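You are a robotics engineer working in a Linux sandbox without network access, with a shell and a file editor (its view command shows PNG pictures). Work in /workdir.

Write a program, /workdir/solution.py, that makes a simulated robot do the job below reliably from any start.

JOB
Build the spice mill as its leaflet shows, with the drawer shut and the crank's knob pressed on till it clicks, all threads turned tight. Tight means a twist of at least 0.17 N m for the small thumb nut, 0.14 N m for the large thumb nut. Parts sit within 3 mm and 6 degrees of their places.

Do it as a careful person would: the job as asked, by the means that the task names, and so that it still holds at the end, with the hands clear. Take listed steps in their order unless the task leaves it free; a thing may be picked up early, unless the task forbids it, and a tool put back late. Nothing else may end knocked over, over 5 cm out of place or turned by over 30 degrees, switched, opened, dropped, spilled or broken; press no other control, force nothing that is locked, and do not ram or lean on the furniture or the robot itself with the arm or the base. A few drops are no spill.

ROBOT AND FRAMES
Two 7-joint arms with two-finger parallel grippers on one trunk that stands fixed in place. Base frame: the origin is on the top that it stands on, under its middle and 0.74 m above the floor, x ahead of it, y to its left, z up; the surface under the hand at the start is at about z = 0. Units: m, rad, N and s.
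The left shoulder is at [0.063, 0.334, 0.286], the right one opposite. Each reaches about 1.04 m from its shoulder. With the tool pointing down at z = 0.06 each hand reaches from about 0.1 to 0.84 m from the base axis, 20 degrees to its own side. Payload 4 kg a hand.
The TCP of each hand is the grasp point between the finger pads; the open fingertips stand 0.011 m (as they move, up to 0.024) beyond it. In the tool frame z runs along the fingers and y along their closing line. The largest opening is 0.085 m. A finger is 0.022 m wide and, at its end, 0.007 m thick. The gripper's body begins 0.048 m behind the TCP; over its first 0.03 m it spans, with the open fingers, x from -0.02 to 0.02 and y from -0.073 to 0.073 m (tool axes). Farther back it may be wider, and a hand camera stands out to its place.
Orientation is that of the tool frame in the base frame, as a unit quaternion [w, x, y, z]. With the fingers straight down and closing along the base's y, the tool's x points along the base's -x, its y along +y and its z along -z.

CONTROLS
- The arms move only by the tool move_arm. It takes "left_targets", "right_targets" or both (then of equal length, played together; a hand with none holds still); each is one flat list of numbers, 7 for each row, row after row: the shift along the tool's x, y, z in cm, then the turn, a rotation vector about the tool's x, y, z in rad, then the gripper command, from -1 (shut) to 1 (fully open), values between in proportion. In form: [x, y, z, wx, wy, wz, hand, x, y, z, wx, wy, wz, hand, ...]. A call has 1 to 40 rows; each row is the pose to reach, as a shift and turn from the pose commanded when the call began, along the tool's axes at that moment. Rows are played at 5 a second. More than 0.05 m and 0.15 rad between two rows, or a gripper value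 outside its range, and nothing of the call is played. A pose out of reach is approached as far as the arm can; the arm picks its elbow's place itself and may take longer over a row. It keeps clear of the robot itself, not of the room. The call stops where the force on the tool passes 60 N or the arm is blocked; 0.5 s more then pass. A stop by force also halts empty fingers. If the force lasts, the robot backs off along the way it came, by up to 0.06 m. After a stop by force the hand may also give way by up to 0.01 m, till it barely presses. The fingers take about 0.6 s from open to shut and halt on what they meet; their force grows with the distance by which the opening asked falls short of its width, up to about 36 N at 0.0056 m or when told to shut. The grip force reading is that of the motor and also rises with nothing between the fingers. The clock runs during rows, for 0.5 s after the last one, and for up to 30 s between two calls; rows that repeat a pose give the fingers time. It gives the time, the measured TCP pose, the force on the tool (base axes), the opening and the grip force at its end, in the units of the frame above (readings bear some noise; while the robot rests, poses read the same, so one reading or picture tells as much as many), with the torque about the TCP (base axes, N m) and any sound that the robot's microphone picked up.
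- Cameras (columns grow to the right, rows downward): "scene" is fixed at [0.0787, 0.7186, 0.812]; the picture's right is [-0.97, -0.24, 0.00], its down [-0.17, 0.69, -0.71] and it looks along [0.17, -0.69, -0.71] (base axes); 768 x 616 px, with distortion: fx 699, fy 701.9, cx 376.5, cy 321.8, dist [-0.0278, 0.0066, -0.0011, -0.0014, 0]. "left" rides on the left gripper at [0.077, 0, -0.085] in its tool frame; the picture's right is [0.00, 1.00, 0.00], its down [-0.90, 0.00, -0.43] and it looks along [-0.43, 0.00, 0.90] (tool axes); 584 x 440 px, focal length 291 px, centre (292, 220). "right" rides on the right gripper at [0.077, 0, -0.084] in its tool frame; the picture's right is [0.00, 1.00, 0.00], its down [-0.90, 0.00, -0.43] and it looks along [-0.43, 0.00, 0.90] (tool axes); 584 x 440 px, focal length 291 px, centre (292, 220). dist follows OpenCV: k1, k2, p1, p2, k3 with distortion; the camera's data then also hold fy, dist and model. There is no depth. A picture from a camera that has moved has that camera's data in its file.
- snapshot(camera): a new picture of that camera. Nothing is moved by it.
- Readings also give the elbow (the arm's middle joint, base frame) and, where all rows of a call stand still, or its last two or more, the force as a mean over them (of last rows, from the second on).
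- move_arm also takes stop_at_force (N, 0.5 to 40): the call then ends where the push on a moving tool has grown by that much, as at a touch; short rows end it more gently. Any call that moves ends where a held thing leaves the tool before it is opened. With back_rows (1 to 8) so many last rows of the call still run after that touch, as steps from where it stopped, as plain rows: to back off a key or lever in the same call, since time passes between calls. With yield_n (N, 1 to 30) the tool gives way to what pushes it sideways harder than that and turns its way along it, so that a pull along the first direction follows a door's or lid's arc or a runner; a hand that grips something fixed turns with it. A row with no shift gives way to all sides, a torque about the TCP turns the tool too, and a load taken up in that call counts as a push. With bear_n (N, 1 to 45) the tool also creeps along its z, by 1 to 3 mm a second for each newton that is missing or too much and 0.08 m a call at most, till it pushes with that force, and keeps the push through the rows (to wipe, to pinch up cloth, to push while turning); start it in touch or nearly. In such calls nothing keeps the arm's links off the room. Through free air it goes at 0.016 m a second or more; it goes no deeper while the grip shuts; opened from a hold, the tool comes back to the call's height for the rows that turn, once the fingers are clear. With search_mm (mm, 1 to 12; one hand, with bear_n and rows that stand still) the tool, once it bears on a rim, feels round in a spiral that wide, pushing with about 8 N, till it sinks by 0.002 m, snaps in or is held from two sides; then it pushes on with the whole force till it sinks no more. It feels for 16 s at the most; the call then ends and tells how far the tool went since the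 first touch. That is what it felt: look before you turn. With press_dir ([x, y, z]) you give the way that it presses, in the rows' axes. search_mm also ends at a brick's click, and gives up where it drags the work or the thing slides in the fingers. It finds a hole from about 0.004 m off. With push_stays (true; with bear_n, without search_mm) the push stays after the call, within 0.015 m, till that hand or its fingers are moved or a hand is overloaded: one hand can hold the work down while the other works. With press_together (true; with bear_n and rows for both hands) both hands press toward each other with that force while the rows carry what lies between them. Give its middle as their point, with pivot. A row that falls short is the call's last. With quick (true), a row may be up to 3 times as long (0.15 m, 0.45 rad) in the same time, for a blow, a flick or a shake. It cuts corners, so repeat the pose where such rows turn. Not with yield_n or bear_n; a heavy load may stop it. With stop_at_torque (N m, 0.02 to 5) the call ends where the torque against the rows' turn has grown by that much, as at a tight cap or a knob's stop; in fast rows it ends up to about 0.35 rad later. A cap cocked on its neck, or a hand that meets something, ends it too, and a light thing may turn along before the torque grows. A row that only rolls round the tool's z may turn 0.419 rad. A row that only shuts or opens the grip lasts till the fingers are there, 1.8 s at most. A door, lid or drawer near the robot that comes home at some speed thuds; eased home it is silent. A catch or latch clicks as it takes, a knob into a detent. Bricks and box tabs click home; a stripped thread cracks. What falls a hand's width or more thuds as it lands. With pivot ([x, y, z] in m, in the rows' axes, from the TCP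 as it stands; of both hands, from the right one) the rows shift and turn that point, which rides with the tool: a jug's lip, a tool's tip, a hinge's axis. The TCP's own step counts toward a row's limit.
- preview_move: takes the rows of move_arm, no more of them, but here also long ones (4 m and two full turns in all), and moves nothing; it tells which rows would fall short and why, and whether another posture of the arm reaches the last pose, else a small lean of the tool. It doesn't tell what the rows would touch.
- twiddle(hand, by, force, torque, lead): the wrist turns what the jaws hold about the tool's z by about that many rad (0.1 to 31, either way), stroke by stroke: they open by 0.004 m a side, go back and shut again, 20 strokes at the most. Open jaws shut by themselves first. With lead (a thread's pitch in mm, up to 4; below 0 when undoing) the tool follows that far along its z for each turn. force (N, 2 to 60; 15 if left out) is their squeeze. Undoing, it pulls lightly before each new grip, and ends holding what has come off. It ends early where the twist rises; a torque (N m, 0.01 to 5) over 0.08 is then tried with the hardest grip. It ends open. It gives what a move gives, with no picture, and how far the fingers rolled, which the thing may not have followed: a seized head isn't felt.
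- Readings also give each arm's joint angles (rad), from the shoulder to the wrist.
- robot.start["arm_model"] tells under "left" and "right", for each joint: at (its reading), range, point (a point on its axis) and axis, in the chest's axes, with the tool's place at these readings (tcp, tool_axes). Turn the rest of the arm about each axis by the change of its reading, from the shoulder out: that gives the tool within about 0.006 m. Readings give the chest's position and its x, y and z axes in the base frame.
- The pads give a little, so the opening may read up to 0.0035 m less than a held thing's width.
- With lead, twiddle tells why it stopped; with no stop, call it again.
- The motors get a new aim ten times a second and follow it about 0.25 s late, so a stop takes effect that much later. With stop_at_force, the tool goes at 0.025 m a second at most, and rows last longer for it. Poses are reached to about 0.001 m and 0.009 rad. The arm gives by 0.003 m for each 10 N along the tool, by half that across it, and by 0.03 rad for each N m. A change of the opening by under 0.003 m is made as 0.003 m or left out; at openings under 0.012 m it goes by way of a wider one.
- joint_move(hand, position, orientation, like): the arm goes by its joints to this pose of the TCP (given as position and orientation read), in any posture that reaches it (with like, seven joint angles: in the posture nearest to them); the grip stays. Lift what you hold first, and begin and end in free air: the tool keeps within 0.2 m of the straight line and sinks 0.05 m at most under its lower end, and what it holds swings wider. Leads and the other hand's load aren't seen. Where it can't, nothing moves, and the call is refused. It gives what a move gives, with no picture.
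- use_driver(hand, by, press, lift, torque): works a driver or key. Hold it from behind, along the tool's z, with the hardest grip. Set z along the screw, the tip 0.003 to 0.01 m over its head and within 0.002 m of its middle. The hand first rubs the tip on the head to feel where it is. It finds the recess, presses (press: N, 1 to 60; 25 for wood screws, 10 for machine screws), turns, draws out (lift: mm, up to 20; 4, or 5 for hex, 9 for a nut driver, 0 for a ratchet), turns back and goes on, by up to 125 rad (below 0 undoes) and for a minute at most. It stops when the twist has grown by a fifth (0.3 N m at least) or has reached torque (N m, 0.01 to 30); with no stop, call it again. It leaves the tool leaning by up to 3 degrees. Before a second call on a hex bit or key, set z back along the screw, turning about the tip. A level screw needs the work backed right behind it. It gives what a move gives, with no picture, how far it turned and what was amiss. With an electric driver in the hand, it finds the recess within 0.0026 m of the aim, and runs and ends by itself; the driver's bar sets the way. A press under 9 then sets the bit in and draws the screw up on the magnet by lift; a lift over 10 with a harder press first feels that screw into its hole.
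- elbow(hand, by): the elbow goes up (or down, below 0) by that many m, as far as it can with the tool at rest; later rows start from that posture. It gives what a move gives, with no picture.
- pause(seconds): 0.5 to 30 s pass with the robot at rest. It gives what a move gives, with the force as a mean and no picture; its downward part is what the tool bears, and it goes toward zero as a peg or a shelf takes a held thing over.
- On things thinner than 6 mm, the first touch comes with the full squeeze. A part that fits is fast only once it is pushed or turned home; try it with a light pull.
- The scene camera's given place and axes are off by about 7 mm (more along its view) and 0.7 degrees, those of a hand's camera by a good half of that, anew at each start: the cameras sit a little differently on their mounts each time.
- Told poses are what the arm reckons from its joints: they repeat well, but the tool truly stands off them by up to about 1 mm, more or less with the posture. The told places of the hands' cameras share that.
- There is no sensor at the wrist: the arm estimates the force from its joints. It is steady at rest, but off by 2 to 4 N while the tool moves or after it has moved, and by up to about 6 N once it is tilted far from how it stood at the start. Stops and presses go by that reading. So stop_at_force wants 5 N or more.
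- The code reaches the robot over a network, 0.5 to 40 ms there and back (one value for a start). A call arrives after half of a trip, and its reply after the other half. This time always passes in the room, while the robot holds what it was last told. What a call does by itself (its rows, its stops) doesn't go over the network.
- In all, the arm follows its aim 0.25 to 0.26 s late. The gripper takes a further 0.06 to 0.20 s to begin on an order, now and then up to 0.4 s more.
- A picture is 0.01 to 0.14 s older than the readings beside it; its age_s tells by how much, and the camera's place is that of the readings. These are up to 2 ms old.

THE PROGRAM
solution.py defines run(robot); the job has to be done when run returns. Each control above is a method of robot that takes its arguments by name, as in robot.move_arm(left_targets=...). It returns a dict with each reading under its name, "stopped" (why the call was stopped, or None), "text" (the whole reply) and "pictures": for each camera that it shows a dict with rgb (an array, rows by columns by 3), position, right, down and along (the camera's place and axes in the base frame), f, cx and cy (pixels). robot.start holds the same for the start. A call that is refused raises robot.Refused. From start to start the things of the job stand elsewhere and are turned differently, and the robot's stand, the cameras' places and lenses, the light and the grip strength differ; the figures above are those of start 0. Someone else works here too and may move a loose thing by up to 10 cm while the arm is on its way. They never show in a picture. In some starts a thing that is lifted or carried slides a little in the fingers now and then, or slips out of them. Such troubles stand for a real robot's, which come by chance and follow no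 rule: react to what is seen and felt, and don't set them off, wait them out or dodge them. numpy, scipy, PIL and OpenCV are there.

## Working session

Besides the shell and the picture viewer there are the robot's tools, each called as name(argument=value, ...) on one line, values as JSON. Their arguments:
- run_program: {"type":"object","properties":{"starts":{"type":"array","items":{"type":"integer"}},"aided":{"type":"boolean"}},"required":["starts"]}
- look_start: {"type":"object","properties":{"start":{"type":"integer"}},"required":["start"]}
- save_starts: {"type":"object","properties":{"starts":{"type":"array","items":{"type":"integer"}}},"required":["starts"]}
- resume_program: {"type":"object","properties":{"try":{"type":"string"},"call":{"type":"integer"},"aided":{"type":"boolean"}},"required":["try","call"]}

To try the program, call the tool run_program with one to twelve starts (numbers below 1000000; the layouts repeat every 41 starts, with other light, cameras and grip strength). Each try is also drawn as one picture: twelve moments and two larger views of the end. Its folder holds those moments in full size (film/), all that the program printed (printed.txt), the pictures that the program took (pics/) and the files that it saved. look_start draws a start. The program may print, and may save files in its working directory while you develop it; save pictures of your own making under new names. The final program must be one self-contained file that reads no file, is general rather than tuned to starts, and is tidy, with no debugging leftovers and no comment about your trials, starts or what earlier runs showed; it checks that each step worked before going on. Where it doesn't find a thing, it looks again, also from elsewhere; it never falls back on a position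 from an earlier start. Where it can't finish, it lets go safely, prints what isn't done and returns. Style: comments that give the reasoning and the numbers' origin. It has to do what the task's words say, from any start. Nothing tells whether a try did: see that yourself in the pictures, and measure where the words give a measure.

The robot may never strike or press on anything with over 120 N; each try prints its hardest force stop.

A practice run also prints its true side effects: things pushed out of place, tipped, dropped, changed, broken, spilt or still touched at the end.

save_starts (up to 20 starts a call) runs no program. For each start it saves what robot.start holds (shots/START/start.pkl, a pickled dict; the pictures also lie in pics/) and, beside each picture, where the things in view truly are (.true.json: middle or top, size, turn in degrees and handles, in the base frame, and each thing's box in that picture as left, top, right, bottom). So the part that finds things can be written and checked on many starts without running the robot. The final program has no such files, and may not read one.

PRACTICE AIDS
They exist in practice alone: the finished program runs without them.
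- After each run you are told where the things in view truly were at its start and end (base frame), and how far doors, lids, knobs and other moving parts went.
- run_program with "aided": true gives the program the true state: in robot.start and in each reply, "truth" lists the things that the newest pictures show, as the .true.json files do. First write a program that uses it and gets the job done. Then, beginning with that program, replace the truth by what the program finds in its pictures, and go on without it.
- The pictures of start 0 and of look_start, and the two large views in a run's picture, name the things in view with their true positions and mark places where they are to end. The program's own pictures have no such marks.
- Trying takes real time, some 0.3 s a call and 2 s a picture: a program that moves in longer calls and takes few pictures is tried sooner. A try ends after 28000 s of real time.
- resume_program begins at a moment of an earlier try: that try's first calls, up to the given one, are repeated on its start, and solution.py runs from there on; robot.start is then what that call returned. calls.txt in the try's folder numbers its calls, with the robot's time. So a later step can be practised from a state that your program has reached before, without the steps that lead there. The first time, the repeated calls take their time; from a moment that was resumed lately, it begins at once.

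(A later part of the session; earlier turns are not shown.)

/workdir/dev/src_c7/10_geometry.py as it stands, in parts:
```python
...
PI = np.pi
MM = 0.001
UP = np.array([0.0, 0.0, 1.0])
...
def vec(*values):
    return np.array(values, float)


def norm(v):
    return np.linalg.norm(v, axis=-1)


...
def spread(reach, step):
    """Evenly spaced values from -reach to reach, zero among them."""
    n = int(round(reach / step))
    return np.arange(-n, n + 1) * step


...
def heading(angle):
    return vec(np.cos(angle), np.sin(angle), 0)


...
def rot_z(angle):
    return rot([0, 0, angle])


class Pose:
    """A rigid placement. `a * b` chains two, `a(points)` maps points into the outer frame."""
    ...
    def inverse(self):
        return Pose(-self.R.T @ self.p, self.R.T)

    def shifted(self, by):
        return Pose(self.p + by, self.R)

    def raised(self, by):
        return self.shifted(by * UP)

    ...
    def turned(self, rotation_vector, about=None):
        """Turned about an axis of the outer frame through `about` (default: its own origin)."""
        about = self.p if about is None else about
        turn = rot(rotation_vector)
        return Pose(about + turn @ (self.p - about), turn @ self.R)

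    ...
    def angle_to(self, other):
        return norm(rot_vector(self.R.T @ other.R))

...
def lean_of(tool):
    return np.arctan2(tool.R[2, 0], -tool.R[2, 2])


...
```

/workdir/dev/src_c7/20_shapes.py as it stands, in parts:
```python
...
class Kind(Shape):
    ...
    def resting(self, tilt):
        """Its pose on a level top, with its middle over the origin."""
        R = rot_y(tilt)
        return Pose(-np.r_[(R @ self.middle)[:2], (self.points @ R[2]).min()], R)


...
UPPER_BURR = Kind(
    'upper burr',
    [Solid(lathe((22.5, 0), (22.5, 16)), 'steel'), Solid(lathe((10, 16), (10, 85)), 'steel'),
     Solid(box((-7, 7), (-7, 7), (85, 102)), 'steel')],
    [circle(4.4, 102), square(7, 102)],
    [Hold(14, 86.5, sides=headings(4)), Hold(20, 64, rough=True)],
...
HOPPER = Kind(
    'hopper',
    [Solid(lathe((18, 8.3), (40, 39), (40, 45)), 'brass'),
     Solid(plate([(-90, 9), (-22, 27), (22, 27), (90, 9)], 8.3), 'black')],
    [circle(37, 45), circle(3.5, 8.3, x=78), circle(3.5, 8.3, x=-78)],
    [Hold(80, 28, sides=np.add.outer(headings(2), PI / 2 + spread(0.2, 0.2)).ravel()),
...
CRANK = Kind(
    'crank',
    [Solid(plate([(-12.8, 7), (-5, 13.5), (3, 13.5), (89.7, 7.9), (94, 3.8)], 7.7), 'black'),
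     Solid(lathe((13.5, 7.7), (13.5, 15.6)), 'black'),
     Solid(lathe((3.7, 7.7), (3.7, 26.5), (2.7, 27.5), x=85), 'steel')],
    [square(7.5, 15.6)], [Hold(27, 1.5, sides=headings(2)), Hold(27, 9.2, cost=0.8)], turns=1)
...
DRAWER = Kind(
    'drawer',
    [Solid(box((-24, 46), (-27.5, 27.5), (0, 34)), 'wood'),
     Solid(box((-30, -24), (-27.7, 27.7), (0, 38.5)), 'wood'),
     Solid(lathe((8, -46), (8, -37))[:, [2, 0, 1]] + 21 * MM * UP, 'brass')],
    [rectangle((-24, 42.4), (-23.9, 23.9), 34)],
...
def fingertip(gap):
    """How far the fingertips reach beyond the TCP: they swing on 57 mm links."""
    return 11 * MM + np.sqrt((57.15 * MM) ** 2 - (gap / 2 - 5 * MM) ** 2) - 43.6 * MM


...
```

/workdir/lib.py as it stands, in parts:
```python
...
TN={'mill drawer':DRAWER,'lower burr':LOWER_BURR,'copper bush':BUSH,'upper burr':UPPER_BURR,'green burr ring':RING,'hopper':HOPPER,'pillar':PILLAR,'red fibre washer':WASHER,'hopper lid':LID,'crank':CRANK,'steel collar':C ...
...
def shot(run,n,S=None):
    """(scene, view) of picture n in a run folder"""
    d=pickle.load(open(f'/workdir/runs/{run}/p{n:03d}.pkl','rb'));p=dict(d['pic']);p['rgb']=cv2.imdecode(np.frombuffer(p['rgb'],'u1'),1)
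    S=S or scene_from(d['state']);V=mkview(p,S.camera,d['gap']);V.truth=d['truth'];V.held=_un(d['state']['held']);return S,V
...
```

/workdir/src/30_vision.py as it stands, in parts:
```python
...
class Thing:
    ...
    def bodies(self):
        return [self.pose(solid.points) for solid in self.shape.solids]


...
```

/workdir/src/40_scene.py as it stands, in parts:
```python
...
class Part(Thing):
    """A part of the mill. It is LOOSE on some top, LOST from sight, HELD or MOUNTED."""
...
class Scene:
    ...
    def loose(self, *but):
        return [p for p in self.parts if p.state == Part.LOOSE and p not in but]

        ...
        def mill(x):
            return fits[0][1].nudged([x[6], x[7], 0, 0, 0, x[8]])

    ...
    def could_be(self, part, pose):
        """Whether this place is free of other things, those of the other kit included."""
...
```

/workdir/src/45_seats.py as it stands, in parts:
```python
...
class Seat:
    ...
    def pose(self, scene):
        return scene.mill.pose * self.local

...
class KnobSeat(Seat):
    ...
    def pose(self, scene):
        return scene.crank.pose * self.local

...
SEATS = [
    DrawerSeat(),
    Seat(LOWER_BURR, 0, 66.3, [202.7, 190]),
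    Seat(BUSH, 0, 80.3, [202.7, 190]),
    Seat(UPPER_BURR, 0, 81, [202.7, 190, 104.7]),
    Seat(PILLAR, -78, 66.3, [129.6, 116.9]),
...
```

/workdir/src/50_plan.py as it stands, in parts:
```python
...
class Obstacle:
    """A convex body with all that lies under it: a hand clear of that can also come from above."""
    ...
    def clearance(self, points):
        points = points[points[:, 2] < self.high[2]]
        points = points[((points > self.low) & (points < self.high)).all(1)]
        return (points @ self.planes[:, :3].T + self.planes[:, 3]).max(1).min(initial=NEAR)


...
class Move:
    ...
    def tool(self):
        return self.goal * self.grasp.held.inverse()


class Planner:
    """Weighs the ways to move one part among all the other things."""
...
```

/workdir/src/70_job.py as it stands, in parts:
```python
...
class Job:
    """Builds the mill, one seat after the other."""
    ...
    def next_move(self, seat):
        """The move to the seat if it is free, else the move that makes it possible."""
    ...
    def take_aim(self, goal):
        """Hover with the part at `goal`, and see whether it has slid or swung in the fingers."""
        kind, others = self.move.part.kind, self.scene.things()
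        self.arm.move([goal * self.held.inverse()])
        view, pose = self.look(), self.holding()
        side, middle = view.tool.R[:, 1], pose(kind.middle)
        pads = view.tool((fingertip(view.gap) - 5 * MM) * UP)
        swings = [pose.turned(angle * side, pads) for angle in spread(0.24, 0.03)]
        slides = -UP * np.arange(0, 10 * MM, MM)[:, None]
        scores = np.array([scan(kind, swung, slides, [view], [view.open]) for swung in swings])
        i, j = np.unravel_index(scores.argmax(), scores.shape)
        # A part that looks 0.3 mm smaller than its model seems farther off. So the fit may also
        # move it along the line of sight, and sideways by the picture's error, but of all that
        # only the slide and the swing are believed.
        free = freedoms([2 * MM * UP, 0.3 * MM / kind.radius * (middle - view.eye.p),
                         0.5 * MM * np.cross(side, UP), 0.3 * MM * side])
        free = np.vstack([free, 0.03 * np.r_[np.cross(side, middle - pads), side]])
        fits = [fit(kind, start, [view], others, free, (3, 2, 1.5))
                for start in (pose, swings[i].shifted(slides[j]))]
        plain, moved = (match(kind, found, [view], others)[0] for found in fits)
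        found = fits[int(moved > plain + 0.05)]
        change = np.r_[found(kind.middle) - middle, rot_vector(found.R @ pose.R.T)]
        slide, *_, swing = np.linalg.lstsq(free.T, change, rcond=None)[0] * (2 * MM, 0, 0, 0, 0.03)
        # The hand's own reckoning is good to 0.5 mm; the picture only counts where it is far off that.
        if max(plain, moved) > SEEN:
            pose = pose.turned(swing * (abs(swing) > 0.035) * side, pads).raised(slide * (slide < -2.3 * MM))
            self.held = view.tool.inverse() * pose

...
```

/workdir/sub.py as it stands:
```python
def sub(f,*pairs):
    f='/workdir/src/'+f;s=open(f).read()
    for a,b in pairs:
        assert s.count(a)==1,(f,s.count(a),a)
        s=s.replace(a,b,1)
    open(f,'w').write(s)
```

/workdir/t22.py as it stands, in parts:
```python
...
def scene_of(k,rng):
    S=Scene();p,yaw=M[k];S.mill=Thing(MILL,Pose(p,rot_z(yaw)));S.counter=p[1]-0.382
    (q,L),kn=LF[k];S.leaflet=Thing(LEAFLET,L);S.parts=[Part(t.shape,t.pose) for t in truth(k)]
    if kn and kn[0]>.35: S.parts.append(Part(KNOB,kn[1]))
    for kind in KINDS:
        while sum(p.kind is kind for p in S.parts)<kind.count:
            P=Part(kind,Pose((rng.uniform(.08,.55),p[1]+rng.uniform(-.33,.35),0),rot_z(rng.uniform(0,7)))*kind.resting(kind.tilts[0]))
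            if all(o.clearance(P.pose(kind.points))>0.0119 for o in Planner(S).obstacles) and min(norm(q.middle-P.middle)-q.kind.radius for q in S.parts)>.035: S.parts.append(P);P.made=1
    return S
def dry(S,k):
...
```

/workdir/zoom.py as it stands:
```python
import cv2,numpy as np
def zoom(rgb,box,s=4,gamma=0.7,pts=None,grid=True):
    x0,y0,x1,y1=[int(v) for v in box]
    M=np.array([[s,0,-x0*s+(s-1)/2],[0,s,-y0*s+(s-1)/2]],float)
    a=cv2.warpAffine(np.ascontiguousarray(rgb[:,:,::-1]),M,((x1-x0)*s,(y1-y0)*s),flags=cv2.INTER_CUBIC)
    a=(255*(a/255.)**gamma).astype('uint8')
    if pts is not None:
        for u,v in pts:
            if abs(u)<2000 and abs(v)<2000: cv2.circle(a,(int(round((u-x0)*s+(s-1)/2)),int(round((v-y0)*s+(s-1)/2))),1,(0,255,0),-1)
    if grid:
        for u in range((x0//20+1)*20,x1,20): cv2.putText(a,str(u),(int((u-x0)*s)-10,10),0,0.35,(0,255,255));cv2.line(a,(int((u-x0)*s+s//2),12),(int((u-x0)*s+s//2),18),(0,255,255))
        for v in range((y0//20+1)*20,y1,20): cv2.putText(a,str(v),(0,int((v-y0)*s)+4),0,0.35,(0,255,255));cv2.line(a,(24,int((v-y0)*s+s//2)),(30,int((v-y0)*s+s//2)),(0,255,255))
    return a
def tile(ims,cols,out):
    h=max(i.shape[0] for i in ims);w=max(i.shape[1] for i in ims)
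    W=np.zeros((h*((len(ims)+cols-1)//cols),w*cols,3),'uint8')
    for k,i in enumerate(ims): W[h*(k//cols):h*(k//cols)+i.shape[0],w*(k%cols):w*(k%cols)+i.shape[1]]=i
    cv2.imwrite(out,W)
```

```bash
cd /workdir; export OMP_NUM_THREADS=1 OPENBLAS_NUM_THREADS=1
cat > t42.py <<'E'
exec(open('lib.py').read())
import re,types
rng=np.random.default_rng(0);n_all=0;errs=[]
for f in sorted(glob.glob(f'runs/{sys.argv[1]}_*/log.txt')):
    L=open(f).read().split('\n');run=f.split('/')[1]
    for i,l in enumerate(L):
        if l.startswith('take_aim'):
            n=int(L[i-1].split()[0]);S,V=shot(run,n);part=S.parts[S.d['part']];kind=part.kind
            rec=(V.tool*V.held)(kind.middle);T=[t for t in V.truth or [] if TN.get(t['name']) is kind and norm(vec(*t['centre'])-rec)<.02]
            fake=float(sys.argv[2]);held=V.tool.inverse()*(V.tool*V.held).raised(fake*MM)
            if len(sys.argv)>3:
                if kind not in (CRANK,DRAWER,HOPPER,UPPER_BURR): continue
                held=V.tool.inverse()*(V.tool*held).turned(float(sys.argv[3])*V.tool.R[:,1],V.tool((fingertip(V.gap)-5*MM)*UP))
            J=Job.__new__(Job);J.scene=S;J.held=held;J.move=types.SimpleNamespace(part=part);J.arm=types.SimpleNamespace(move=lambda p:0);J.look=lambda:V;J.holding=lambda:V.tool*J.held
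            J.take_aim(Pose());P=V.tool*J.held;e=(P(kind.middle)-rec)*1e3;a=P.angle_to(V.tool*V.held);n_all+=1
            t=(vec(*T[0]['centre'])-rec)*1e3 if T else np.zeros(3)
            errs.append(e[2]-t[2])
            if norm(e-t)>2.2 or a>.035 or fake==0 and len(sys.argv)==3 and norm(e)>.1: print(run,n,kind.name,'est',e.round(1),round(a,3),'true',t.round(1),T and T[0]['tilt'],'lean',round(lean_of(V.tool),2))
print(n_all,np.mean(errs),np.std(errs))
E
(python t42.py 027 0; python t42.py 027 0 0.1 ) > a.txt 2>&1 & python t42.py 027 5 > b.txt 2>&1; wait; cat a.txt; echo; cat b.txt
```

```text
027_start1 236 burr ring est [ 0.6 -1.   0.3] 0.118 true [ 0.1 -0.4 -0.2] 0 lean 0.65
027_start1 403 crank est [0.  0.1 2. ] 0.046 true [-0.5 -0.3  0.7] 0 lean 0.45
027_start1 424 collar est [-0.3  0.1 -0.1] 0.036 true [-1.1 -0.1 -0.2] 0 lean -0.45
027_start19 162 burr ring est [-0.2  0.7  0.2] 0.075 true [ 0.3  0.6 -0. ] 0 lean 0.65
027_start2 306 washer est [-0.  -0.  -2.5] 0.0 true [ 0.4  1.5 -2.5] 0 lean 0.24
027_start2 355 small thumb nut est [-0.1  0.   0. ] 0.043 true [0.1 0.5 0.6] 1 lean 0.0
027_start3 133 copper bush est [-0.   0.3  0.2] 0.052 true [ 0.4 -0.5 -0.2] 0 lean 0.45
027_start3 254 washer est [ 0.   1.9 -2.3] 0.204 true [-0.4 -0.3 -0.1] 0 lean -0.81
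027_start3 353 crank est [-0.  -0.2 -2.4] 0.063 true [ 0.6 -0.8 -3.7] 5 lean 0.25
027_start3 409 large thumb nut est [ 0.   0.  -4.5] 0.0 true [ 0.4 -0.6 -3.9] 0 lean -0.0
027_start39 210 burr ring est [ 1.1 -1.8  0.5] 0.213 true [ 0.2 -1.  -0.1] 0 lean 0.65
027_start4 80 copper bush est [-0.  -1.  -1.9] 0.177 true [-0.4 -0.3 -0.7] 0 lean 0.45
132 -0.0598914081018454 0.49041443478010194
027_start1 50 drawer est [-0.  -1.6 -2.6] 0.088 true [-0.1 -0.4  0.3] 0 lean -0.25
027_start1 126 drawer est [-0.  -1.4 -0.1] 0.078 true [ 0.2 -0.7  0.8] 0 lean -0.25
027_start1 403 crank est [0.  0.1 1.7] 0.04 true [-0.5 -0.3  0.7] 0 lean 0.45
027_start19 308 crank est [-0.   0.3  1.5] 0.036 true [ 0.3 -0.6 -0. ] 0 lean 0.0
027_start3 87 drawer est [ 0.  -1.2 -0.1] 0.059 true [-0.4 -0.7  0.1] 0 lean -0.45
027_start3 353 crank est [-0.  -0.2 -2.3] 0.061 true [ 0.6 -0.8 -3.7] 5 lean 0.25
027_start39 377 crank est [0.  0.2 1.6] 0.037 true [ 0.   0.5 -0.1] 0 lean -0.26
36 0.0054329886335404455 0.7906135119378792

027_start1 50 drawer est [-0.  -1.2 -2.3] 0.086 true [-0.1 -0.4  0.3] 0 lean -0.25
027_start1 126 drawer est [-0.  -1.  -1.5] 0.074 true [ 0.2 -0.7  0.8] 0 lean -0.25
027_start1 236 burr ring est [ 0.1 -0.2  0.5] 0.049 true [ 0.1 -0.4 -0.2] 0 lean 0.65
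027_start1 289 washer est [-0.   0.   0.2] 0.047 true [ 0.5 -0.4  0.3] 0 lean 0.25
027_start1 403 crank est [0.  0.4 3.5] 0.045 true [-0.5 -0.3  0.7] 0 lean 0.45
027_start1 424 collar est [-0.1  0.   0. ] 0.035 true [-1.1 -0.1 -0.2] 0 lean -0.45
027_start1 492 knob est [ 0.1 -0.2 -0. ] 0.04 true [-0.4 -0.2  1.2] 1 lean -0.65
027_start15 111 copper bush est [-0.2  0.  -1.1] 0.077 true [ 0.1 -0.4 -0.6] 0 lean -0.65
027_start19 96 copper bush est [ 0.1 -0.  -0.8] 0.043 true [ 0.2  0.5 -0.5] 0 lean -0.65
027_start19 197 washer est [0.  0.  0.3] 0.138 true [ 0.  -0.5  0.1] 2 lean 0.25
027_start19 308 crank est [-0.   0.4  0.6] 0.035 true [ 0.3 -0.6 -0. ] 0 lean 0.0
027_start2 175 copper bush est [ 0.1 -0.1 -0.5] 0.052 true [ 0.1  0.4 -0.4] 0 lean -0.65
027_start2 209 pillar est [ 0.1 -0.1  2.2] 0.111 true [0.1 0.7 0.3] 1 lean 0.25
027_start2 225 pillar est [ 0.1  0.1 -0.7] 0.037 true [-0.6  0.7  0.1] 0 lean -0.45
027_start2 274 washer est [ 0.2 -0.  -0.3] 0.097 true [0.3 0.5 0.3] 0 lean 0.01
027_start2 290 washer est [0. 0. 5.] 0.0 true [0.1 1.3 0.5] 0 lean 0.65
027_start2 322 small thumb nut est [ 0.1 -0.1  0.2] 0.052 true [1.1 0.7 0.4] 0 lean -0.0
027_start2 355 small thumb nut est [ 0.2 -0.  -0. ] 0.069 true [0.1 0.5 0.6] 1 lean 0.0
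027_start2 423 collar est [0.  0.  0.1] 0.038 true [-0.2  0.3  0.9] 1 lean -0.25
027_start3 87 drawer est [ 0.  -0.9 -2.1] 0.059 true [-0.4 -0.7  0.1] 0 lean -0.45
027_start3 133 copper bush est [-0.   0.1  2.7] 0.237 true [ 0.4 -0.5 -0.2] 0 lean 0.45
027_start3 238 washer est [-0.  -0.   0.5] 0.142 true [-0.7 -0.5 -0.1] 0 lean 0.25
027_start3 254 washer est [ 0.   0.6 -1.6] 0.133 true [-0.4 -0.3 -0.1] 0 lean -0.81
027_start3 353 crank est [-0.  -0.5 -3.9] 0.062 true [ 0.6 -0.8 -3.7] 5 lean 0.25
027_start3 391 collar est [-0.2 -0.   0.1] 0.077 true [-0.4 -0.2  0.6] 0 lean 0.01
027_start3 462 knob est [0. 0. 5.] 0.0 true [0. 0. 0.] [] lean 0.92
027_start39 179 pillar est [ 0.1  0.1 -0.5] 0.036 true [-0.4 -1.4  0.6] 0 lean -0.45
027_start39 210 burr ring est [ 0.4 -0.6  1. ] 0.148 true [ 0.2 -1.  -0.1] 0 lean 0.65
027_start39 245 washer est [ 0. -0.  1.] 0.107 true [-0.6 -1.8  0.4] 0 lean 0.25
027_start39 483 knob est [0. 0. 5.] 0.0 true [0. 0. 0.] [] lean 0.77
027_start4 80 copper bush est [-0.  -0.2  1.8] 0.204 true [-0.4 -0.3 -0.7] 0 lean 0.45
027_start4 181 washer est [ 0.  -0.  -0.1] 0.152 true [-0.5 -0.   0. ] 0 lean 0.25
027_start4 197 washer est [ 0.   0.1 -0.1] 0.218 true [0.6 0.8 0.7] 0 lean 0.25
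027_start4 244 small thumb nut est [ 0.1 -0.   0. ] 0.036 true [ 1.2 -0.3  0.2] 0 lean -0.0
027_start4 312 collar est [0. 0. 5.] 0.0 true [ 1.4 -0.1 -0.1] 0 lean -0.0
027_start4 387 knob est [-0.1  0.4  0.2] 0.087 true [ 0.1 -0.4  1.2] 1 lean -0.77
027_start6 179 pillar est [ 0.1 -0.1  5.2] 0.106 true [ 0.5 -1.   0.7] 1 lean 0.26
027_start6 246 washer est [-0.  -0.1  0.3] 0.137 true [ 0.1 -0.1 -0.2] 0 lean 0.25
027_start6 280 small thumb nut est [ 0.2 -0.1  0.1] 0.053 true [ 0.1 -1.1  0.6] 0 lean -0.0
027_start6 313 small thumb nut est [ 0.1 -0.  -0.6] 0.043 true [-0.7  0.1  0. ] 1 lean -0.0
027_start6 382 collar est [-0.1  0.1  2. ] 0.216 true [-0.  -1.   0.3] 0 lean 0.25
027_start6 454 knob est [ 0.8 -0.2  0.1] 0.206 true [0. 0. 0.] [] lean -0.65
132 -0.025027528103202218 1.2635253448652066
```

```bash
cd /workdir; export OMP_NUM_THREADS=1 OPENBLAS_NUM_THREADS=1
cat > e.py <<'E'
from sub import sub
sub('70_job.py',
('''        swings = [pose.turned(angle * side, pads) for angle in spread(0.24, 0.03)]
''','''        # Its weight can swing it about the closing line, but only if its middle is well off that.
        lever = np.cross(middle - pads, -UP) @ side
        axis = side * np.sign(lever) * (abs(lever) > 0.015)
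        swings = [pose.turned(angle * axis, pads) for angle in np.arange(0, 0.25, 0.03)]
'''),
('0.03 * np.r_[np.cross(side, middle - pads), side]','0.03 * np.r_[np.cross(axis, middle - pads), axis]'),
('pose.turned(swing * (abs(swing) > 0.035) * side, pads)','pose.turned(swing * (swing > 0.035) * axis, pads)'))
E
python e.py
sed -i 's/turned(float(sys.argv\[3\])\*V.tool.R\[:,1\],/turned(-float(sys.argv[3])*V.tool.R[:,1]*np.sign(np.cross((V.tool*held)(kind.middle)-V.tool(.015*UP),-UP)@V.tool.R[:,1]),/; s/not in (CRANK,DRAWER,HOPPER,UPPER_BURR)/not in (CRANK,DRAWER) or V.gap<.01/' t42.py
(python t42.py 027 0; python t42.py 027 0 0.1 ) > a.txt 2>&1 & python t42.py 027 5 > b.txt 2>&1; wait; cat a.txt; echo; cat b.txt
```

```text
027_start2 306 washer est [ 0.  -0.  -2.6] 0.0 true [ 0.4  1.5 -2.5] 0 lean 0.24
027_start3 353 crank est [-0.  -0.2 -2.4] 0.063 true [ 0.6 -0.8 -3.7] 5 lean 0.25
027_start3 409 large thumb nut est [ 0.   0.  -4.6] 0.0 true [ 0.4 -0.6 -3.9] 0 lean -0.0
132 -0.05248745735585496 0.4280779651072742
027_start1 403 crank est [0.  0.4 4.3] 0.1 true [-0.5 -0.3  0.7] 0 lean 0.45
027_start19 308 crank est [-0.   0.3  1.5] 0.036 true [ 0.3 -0.6 -0. ] 0 lean 0.0
027_start3 353 crank est [-0.  -0.2 -2.3] 0.061 true [ 0.6 -0.8 -3.7] 5 lean 0.25
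027_start39 377 crank est [0.  0.2 1.6] 0.037 true [ 0.   0.5 -0.1] 0 lean -0.26
14 0.4749448680883095 1.1842310431393641

027_start2 209 pillar est [ 0. -0.  5.] 0.0 true [0.1 0.7 0.3] 1 lean 0.25
027_start2 290 washer est [0. 0. 5.] 0.0 true [0.1 1.3 0.5] 0 lean 0.65
027_start3 353 crank est [-0.  -0.5 -3.9] 0.062 true [ 0.6 -0.8 -3.7] 5 lean 0.25
027_start3 462 knob est [0. 0. 5.] 0.0 true [0. 0. 0.] [] lean 0.92
027_start39 483 knob est [0. 0. 5.] 0.0 true [0. 0. 0.] [] lean 0.77
027_start4 312 collar est [0. 0. 5.] 0.0 true [ 1.4 -0.1 -0.1] 0 lean -0.0
027_start6 179 pillar est [ 0. -0.  5.] 0.0 true [ 0.5 -1.   0.7] 1 lean 0.26
132 0.012134155268624889 1.1946073748990118
```

```bash
cd /workdir; export OMP_NUM_THREADS=1 OPENBLAS_NUM_THREADS=1
python t22.py $(seq 0 2 39) > a.txt 2>&1 & python t22.py $(seq 1 2 39) > b.txt 2>&1; wait; cat a.txt b.txt
```

```text
Traceback (most recent call last):
  File "/workdir/t22.py", line 35, in <module>
    for k in map(int,sys.argv[1:]): dry(scene_of(k,np.random.default_rng(k)),k)
                                    ~~~^^^^^^^^^^^^^^^^^^^^^^^^^^^^^^^^^^^^^^^^
  File "/workdir/t22.py", line 18, in dry
    try: m=J.next_move(seat)
           ~~~~~~~~~~~^^^^^^
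  File "/workdir/src/70_job.py", line 126, in next_move
    direct = sorted(filter(None, (Planner(scene, part).to_seat(seat) for part in parts)),
  File "/workdir/src/70_job.py", line 126, in <genexpr>
    direct = sorted(filter(None, (Planner(scene, part).to_seat(seat) for part in parts)),
                                  ~~~~~~~~~~~~~~~~~~~~~~~~~~~~^^^^^^
  File "/workdir/src/50_plan.py", line 288, in to_seat
    return next(self.moves(choice, [(goal, 0) for goal in seat.goals(self.scene)], seat), None)
                                                          ~~~~~~~~~~^^^^^^^^^^^^
  File "/workdir/src/45_seats.py", line 30, in goals
    return [self.pose(scene).turned(yaw * UP) for yaw in headings(self.kind.turns or 24)]
            ~~~~~~~~~^^^^^^^
  File "/workdir/src/45_seats.py", line 124, in pose
    return scene.crank.pose * self.local
           ~~~~~~~~~~~~~~~~~^~~~~~~~~~~~
TypeError: unsupported operand type(s) for *: 'NoneType' and 'Pose'
Traceback (most recent call last):
  File "/workdir/t22.py", line 35, in <module>
    for k in map(int,sys.argv[1:]): dry(scene_of(k,np.random.default_rng(k)),k)
                                    ~~~^^^^^^^^^^^^^^^^^^^^^^^^^^^^^^^^^^^^^^^^
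  File "/workdir/t22.py", line 18, in dry
    try: m=J.next_move(seat)
           ~~~~~~~~~~~^^^^^^
  File "/workdir/src/70_job.py", line 126, in next_move
    direct = sorted(filter(None, (Planner(scene, part).to_seat(seat) for part in parts)),
  File "/workdir/src/70_job.py", line 126, in <genexpr>
    direct = sorted(filter(None, (Planner(scene, part).to_seat(seat) for part in parts)),
                                  ~~~~~~~~~~~~~~~~~~~~~~~~~~~~^^^^^^
  File "/workdir/src/50_plan.py", line 288, in to_seat
    return next(self.moves(choice, [(goal, 0) for goal in seat.goals(self.scene)], seat), None)
                                                          ~~~~~~~~~~^^^^^^^^^^^^
  File "/workdir/src/45_seats.py", line 30, in goals
    return [self.pose(scene).turned(yaw * UP) for yaw in headings(self.kind.turns or 24)]
            ~~~~~~~~~^^^^^^^
  File "/workdir/src/45_seats.py", line 124, in pose
    return scene.crank.pose * self.local
           ~~~~~~~~~~~~~~~~~^~~~~~~~~~~~
TypeError: unsupported operand type(s) for *: 'NoneType' and 'Pose'
```

```bash
cd /workdir; export OMP_NUM_THREADS=1 OPENBLAS_NUM_THREADS=1
sed -i 's/^    return S$/    S.crank=part_of(S,"crank");return S/' t22.py
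python t22.py $(seq 0 2 39) > a.txt 2>&1 & python t22.py $(seq 1 2 39) > b.txt 2>&1; wait; cat a.txt b.txt
cat > t43.py <<'E'
src=open('t22.py').read().split("V=False")[0];exec(src)
rng=np.random.default_rng(int(sys.argv[1]));mode=sys.argv[2];bad=0;t0=time.time();N=0;tm=0
while time.time()-t0<float(sys.argv[3]):
    k=rng.integers(40);S=scene_of(k,rng);si=rng.integers(1,len(SEATS));seat=SEATS[si]
    for s in SEATS[:si]:
        p=next(p for p in S.parts if p.kind is s.kind and p.state==Part.LOOSE);p.pose=s.pose(S);p.state=Part.MOUNTED
    part=next(p for p in S.parts if p.kind is seat.kind and p.state==Part.LOOSE)
    for p in S.loose(part): p.state=Part.LOST
    tilt=part.kind.tilts[0] if mode=='laid' else rng.choice(part.kind.tilts)
    rest=Pose(R=rot_z(rng.uniform(0,7)))*part.kind.resting(tilt);P=Planner(S,part);gap=rng.uniform(3,10)*MM if mode=='laid' else rng.uniform(0,10)*MM
    at=S.mill.pose((0,rng.uniform(-.11,.11),0));d=heading(rng.uniform(0,2*PI));base=Obstacle(S.mill.bodies[1]*(1,1,10))
    while base.clearance(rest.shifted(at)(part.kind.filling))<gap: at=at+d*MM
    part.pose=rest.shifted(at)
    if not S.could_be(part,part.pose): continue
    J=Job.__new__(Job);J.scene=S;N+=1;t=time.time()
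    try: m=J.next_move(seat)
    except Mishap: bad+=1;print(k,S.mill.pose.p[:2].round(2),part.kind.name,'tilt',round(tilt,1),(S.mill.pose.inverse()(part.middle)*1e3).round(),'yaw',round(part.pose.yaw,2),'gap',round(gap*1e3,1),flush=True)
    tm=max(tm,time.time()-t)
print(mode,bad,'of',N,'max time',tm)
E
python t43.py 1 laid 200 > a.txt 2>&1 & python t43.py 2 fell 200 > b.txt 2>&1; wait; cat a.txt b.txt
```

```text
12 [ 0.35 -0.05] >burr ring >pillar >large thu >knob >knob | 11s max 3
15 [ 0.39 -0.2 ] >drawer >upper bur >large thu !!knob [ 0.327 -0.286] | 13s max 1
39 [ 0.34 -0.06] >drawer >upper bur >burr ring >large thu >knob | 10s max 2
7 [ 0.39 -0.31] washer tilt 0 [-70. -43.   4.] yaw -2.98 gap 9.1
26 [ 0.4  -0.31] washer tilt 0 [-68.  10.   4.] yaw -3.05 gap 6.8
laid 2 of 265 max time 7.127249479293823
10 [ 0.39 -0.4 ] upper burr tilt 1.7 [76. 14. 16.] yaw -1.6 gap 4.2
21 [ 0.34 -0.06] small thumb nut tilt 1.6 [-60. -28.  12.] yaw -0.04 gap 2.4
27 [ 0.4 -0.3] small thumb nut tilt 3.1 [-68. -36.   7.] yaw -1.77 gap 5.9
fell 3 of 104 max time 8.256521701812744
```

```bash
cd /workdir && ls && wc -l src/*.py
```

```text
L
LL
LQ
a.txt
b.txt
build.py
cal.pkl
cal.py
dev
e.py
geo.py
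lib.py
log.txt
millfit.py
mont.py
partfit.py
pics
rectify.py
runs
shots
solution.py
src
start0
stats.py
stats2.py
strips.pkl
sub.py
t1.py
t10.py
t11.py
t12.py
t13.py
t14.py
t15.py
t16.py
t17.py
t18.py
t19.py
t2.py
t20.py
t21.py
t22.py
t23.py
t24.py
t25.py
t26.py
t27.py
t28.py
t29.py
t3.py
t30.py
t31.py
t32.py
t33.py
t34.py
t35.py
t36.py
t37.py
t38.py
t39.py
t4.py
t40.py
t41.py
t42.py
t43.py
t5.py
t6.py
t7.py
t8.py
t9.py
v
zoom.py
   127 src/10_geometry.py
   251 src/20_shapes.py
   346 src/30_vision.py
   234 src/40_scene.py
   148 src/45_seats.py
   332 src/50_plan.py
   158 src/60_arm.py
   530 src/70_job.py
  2126 total
```

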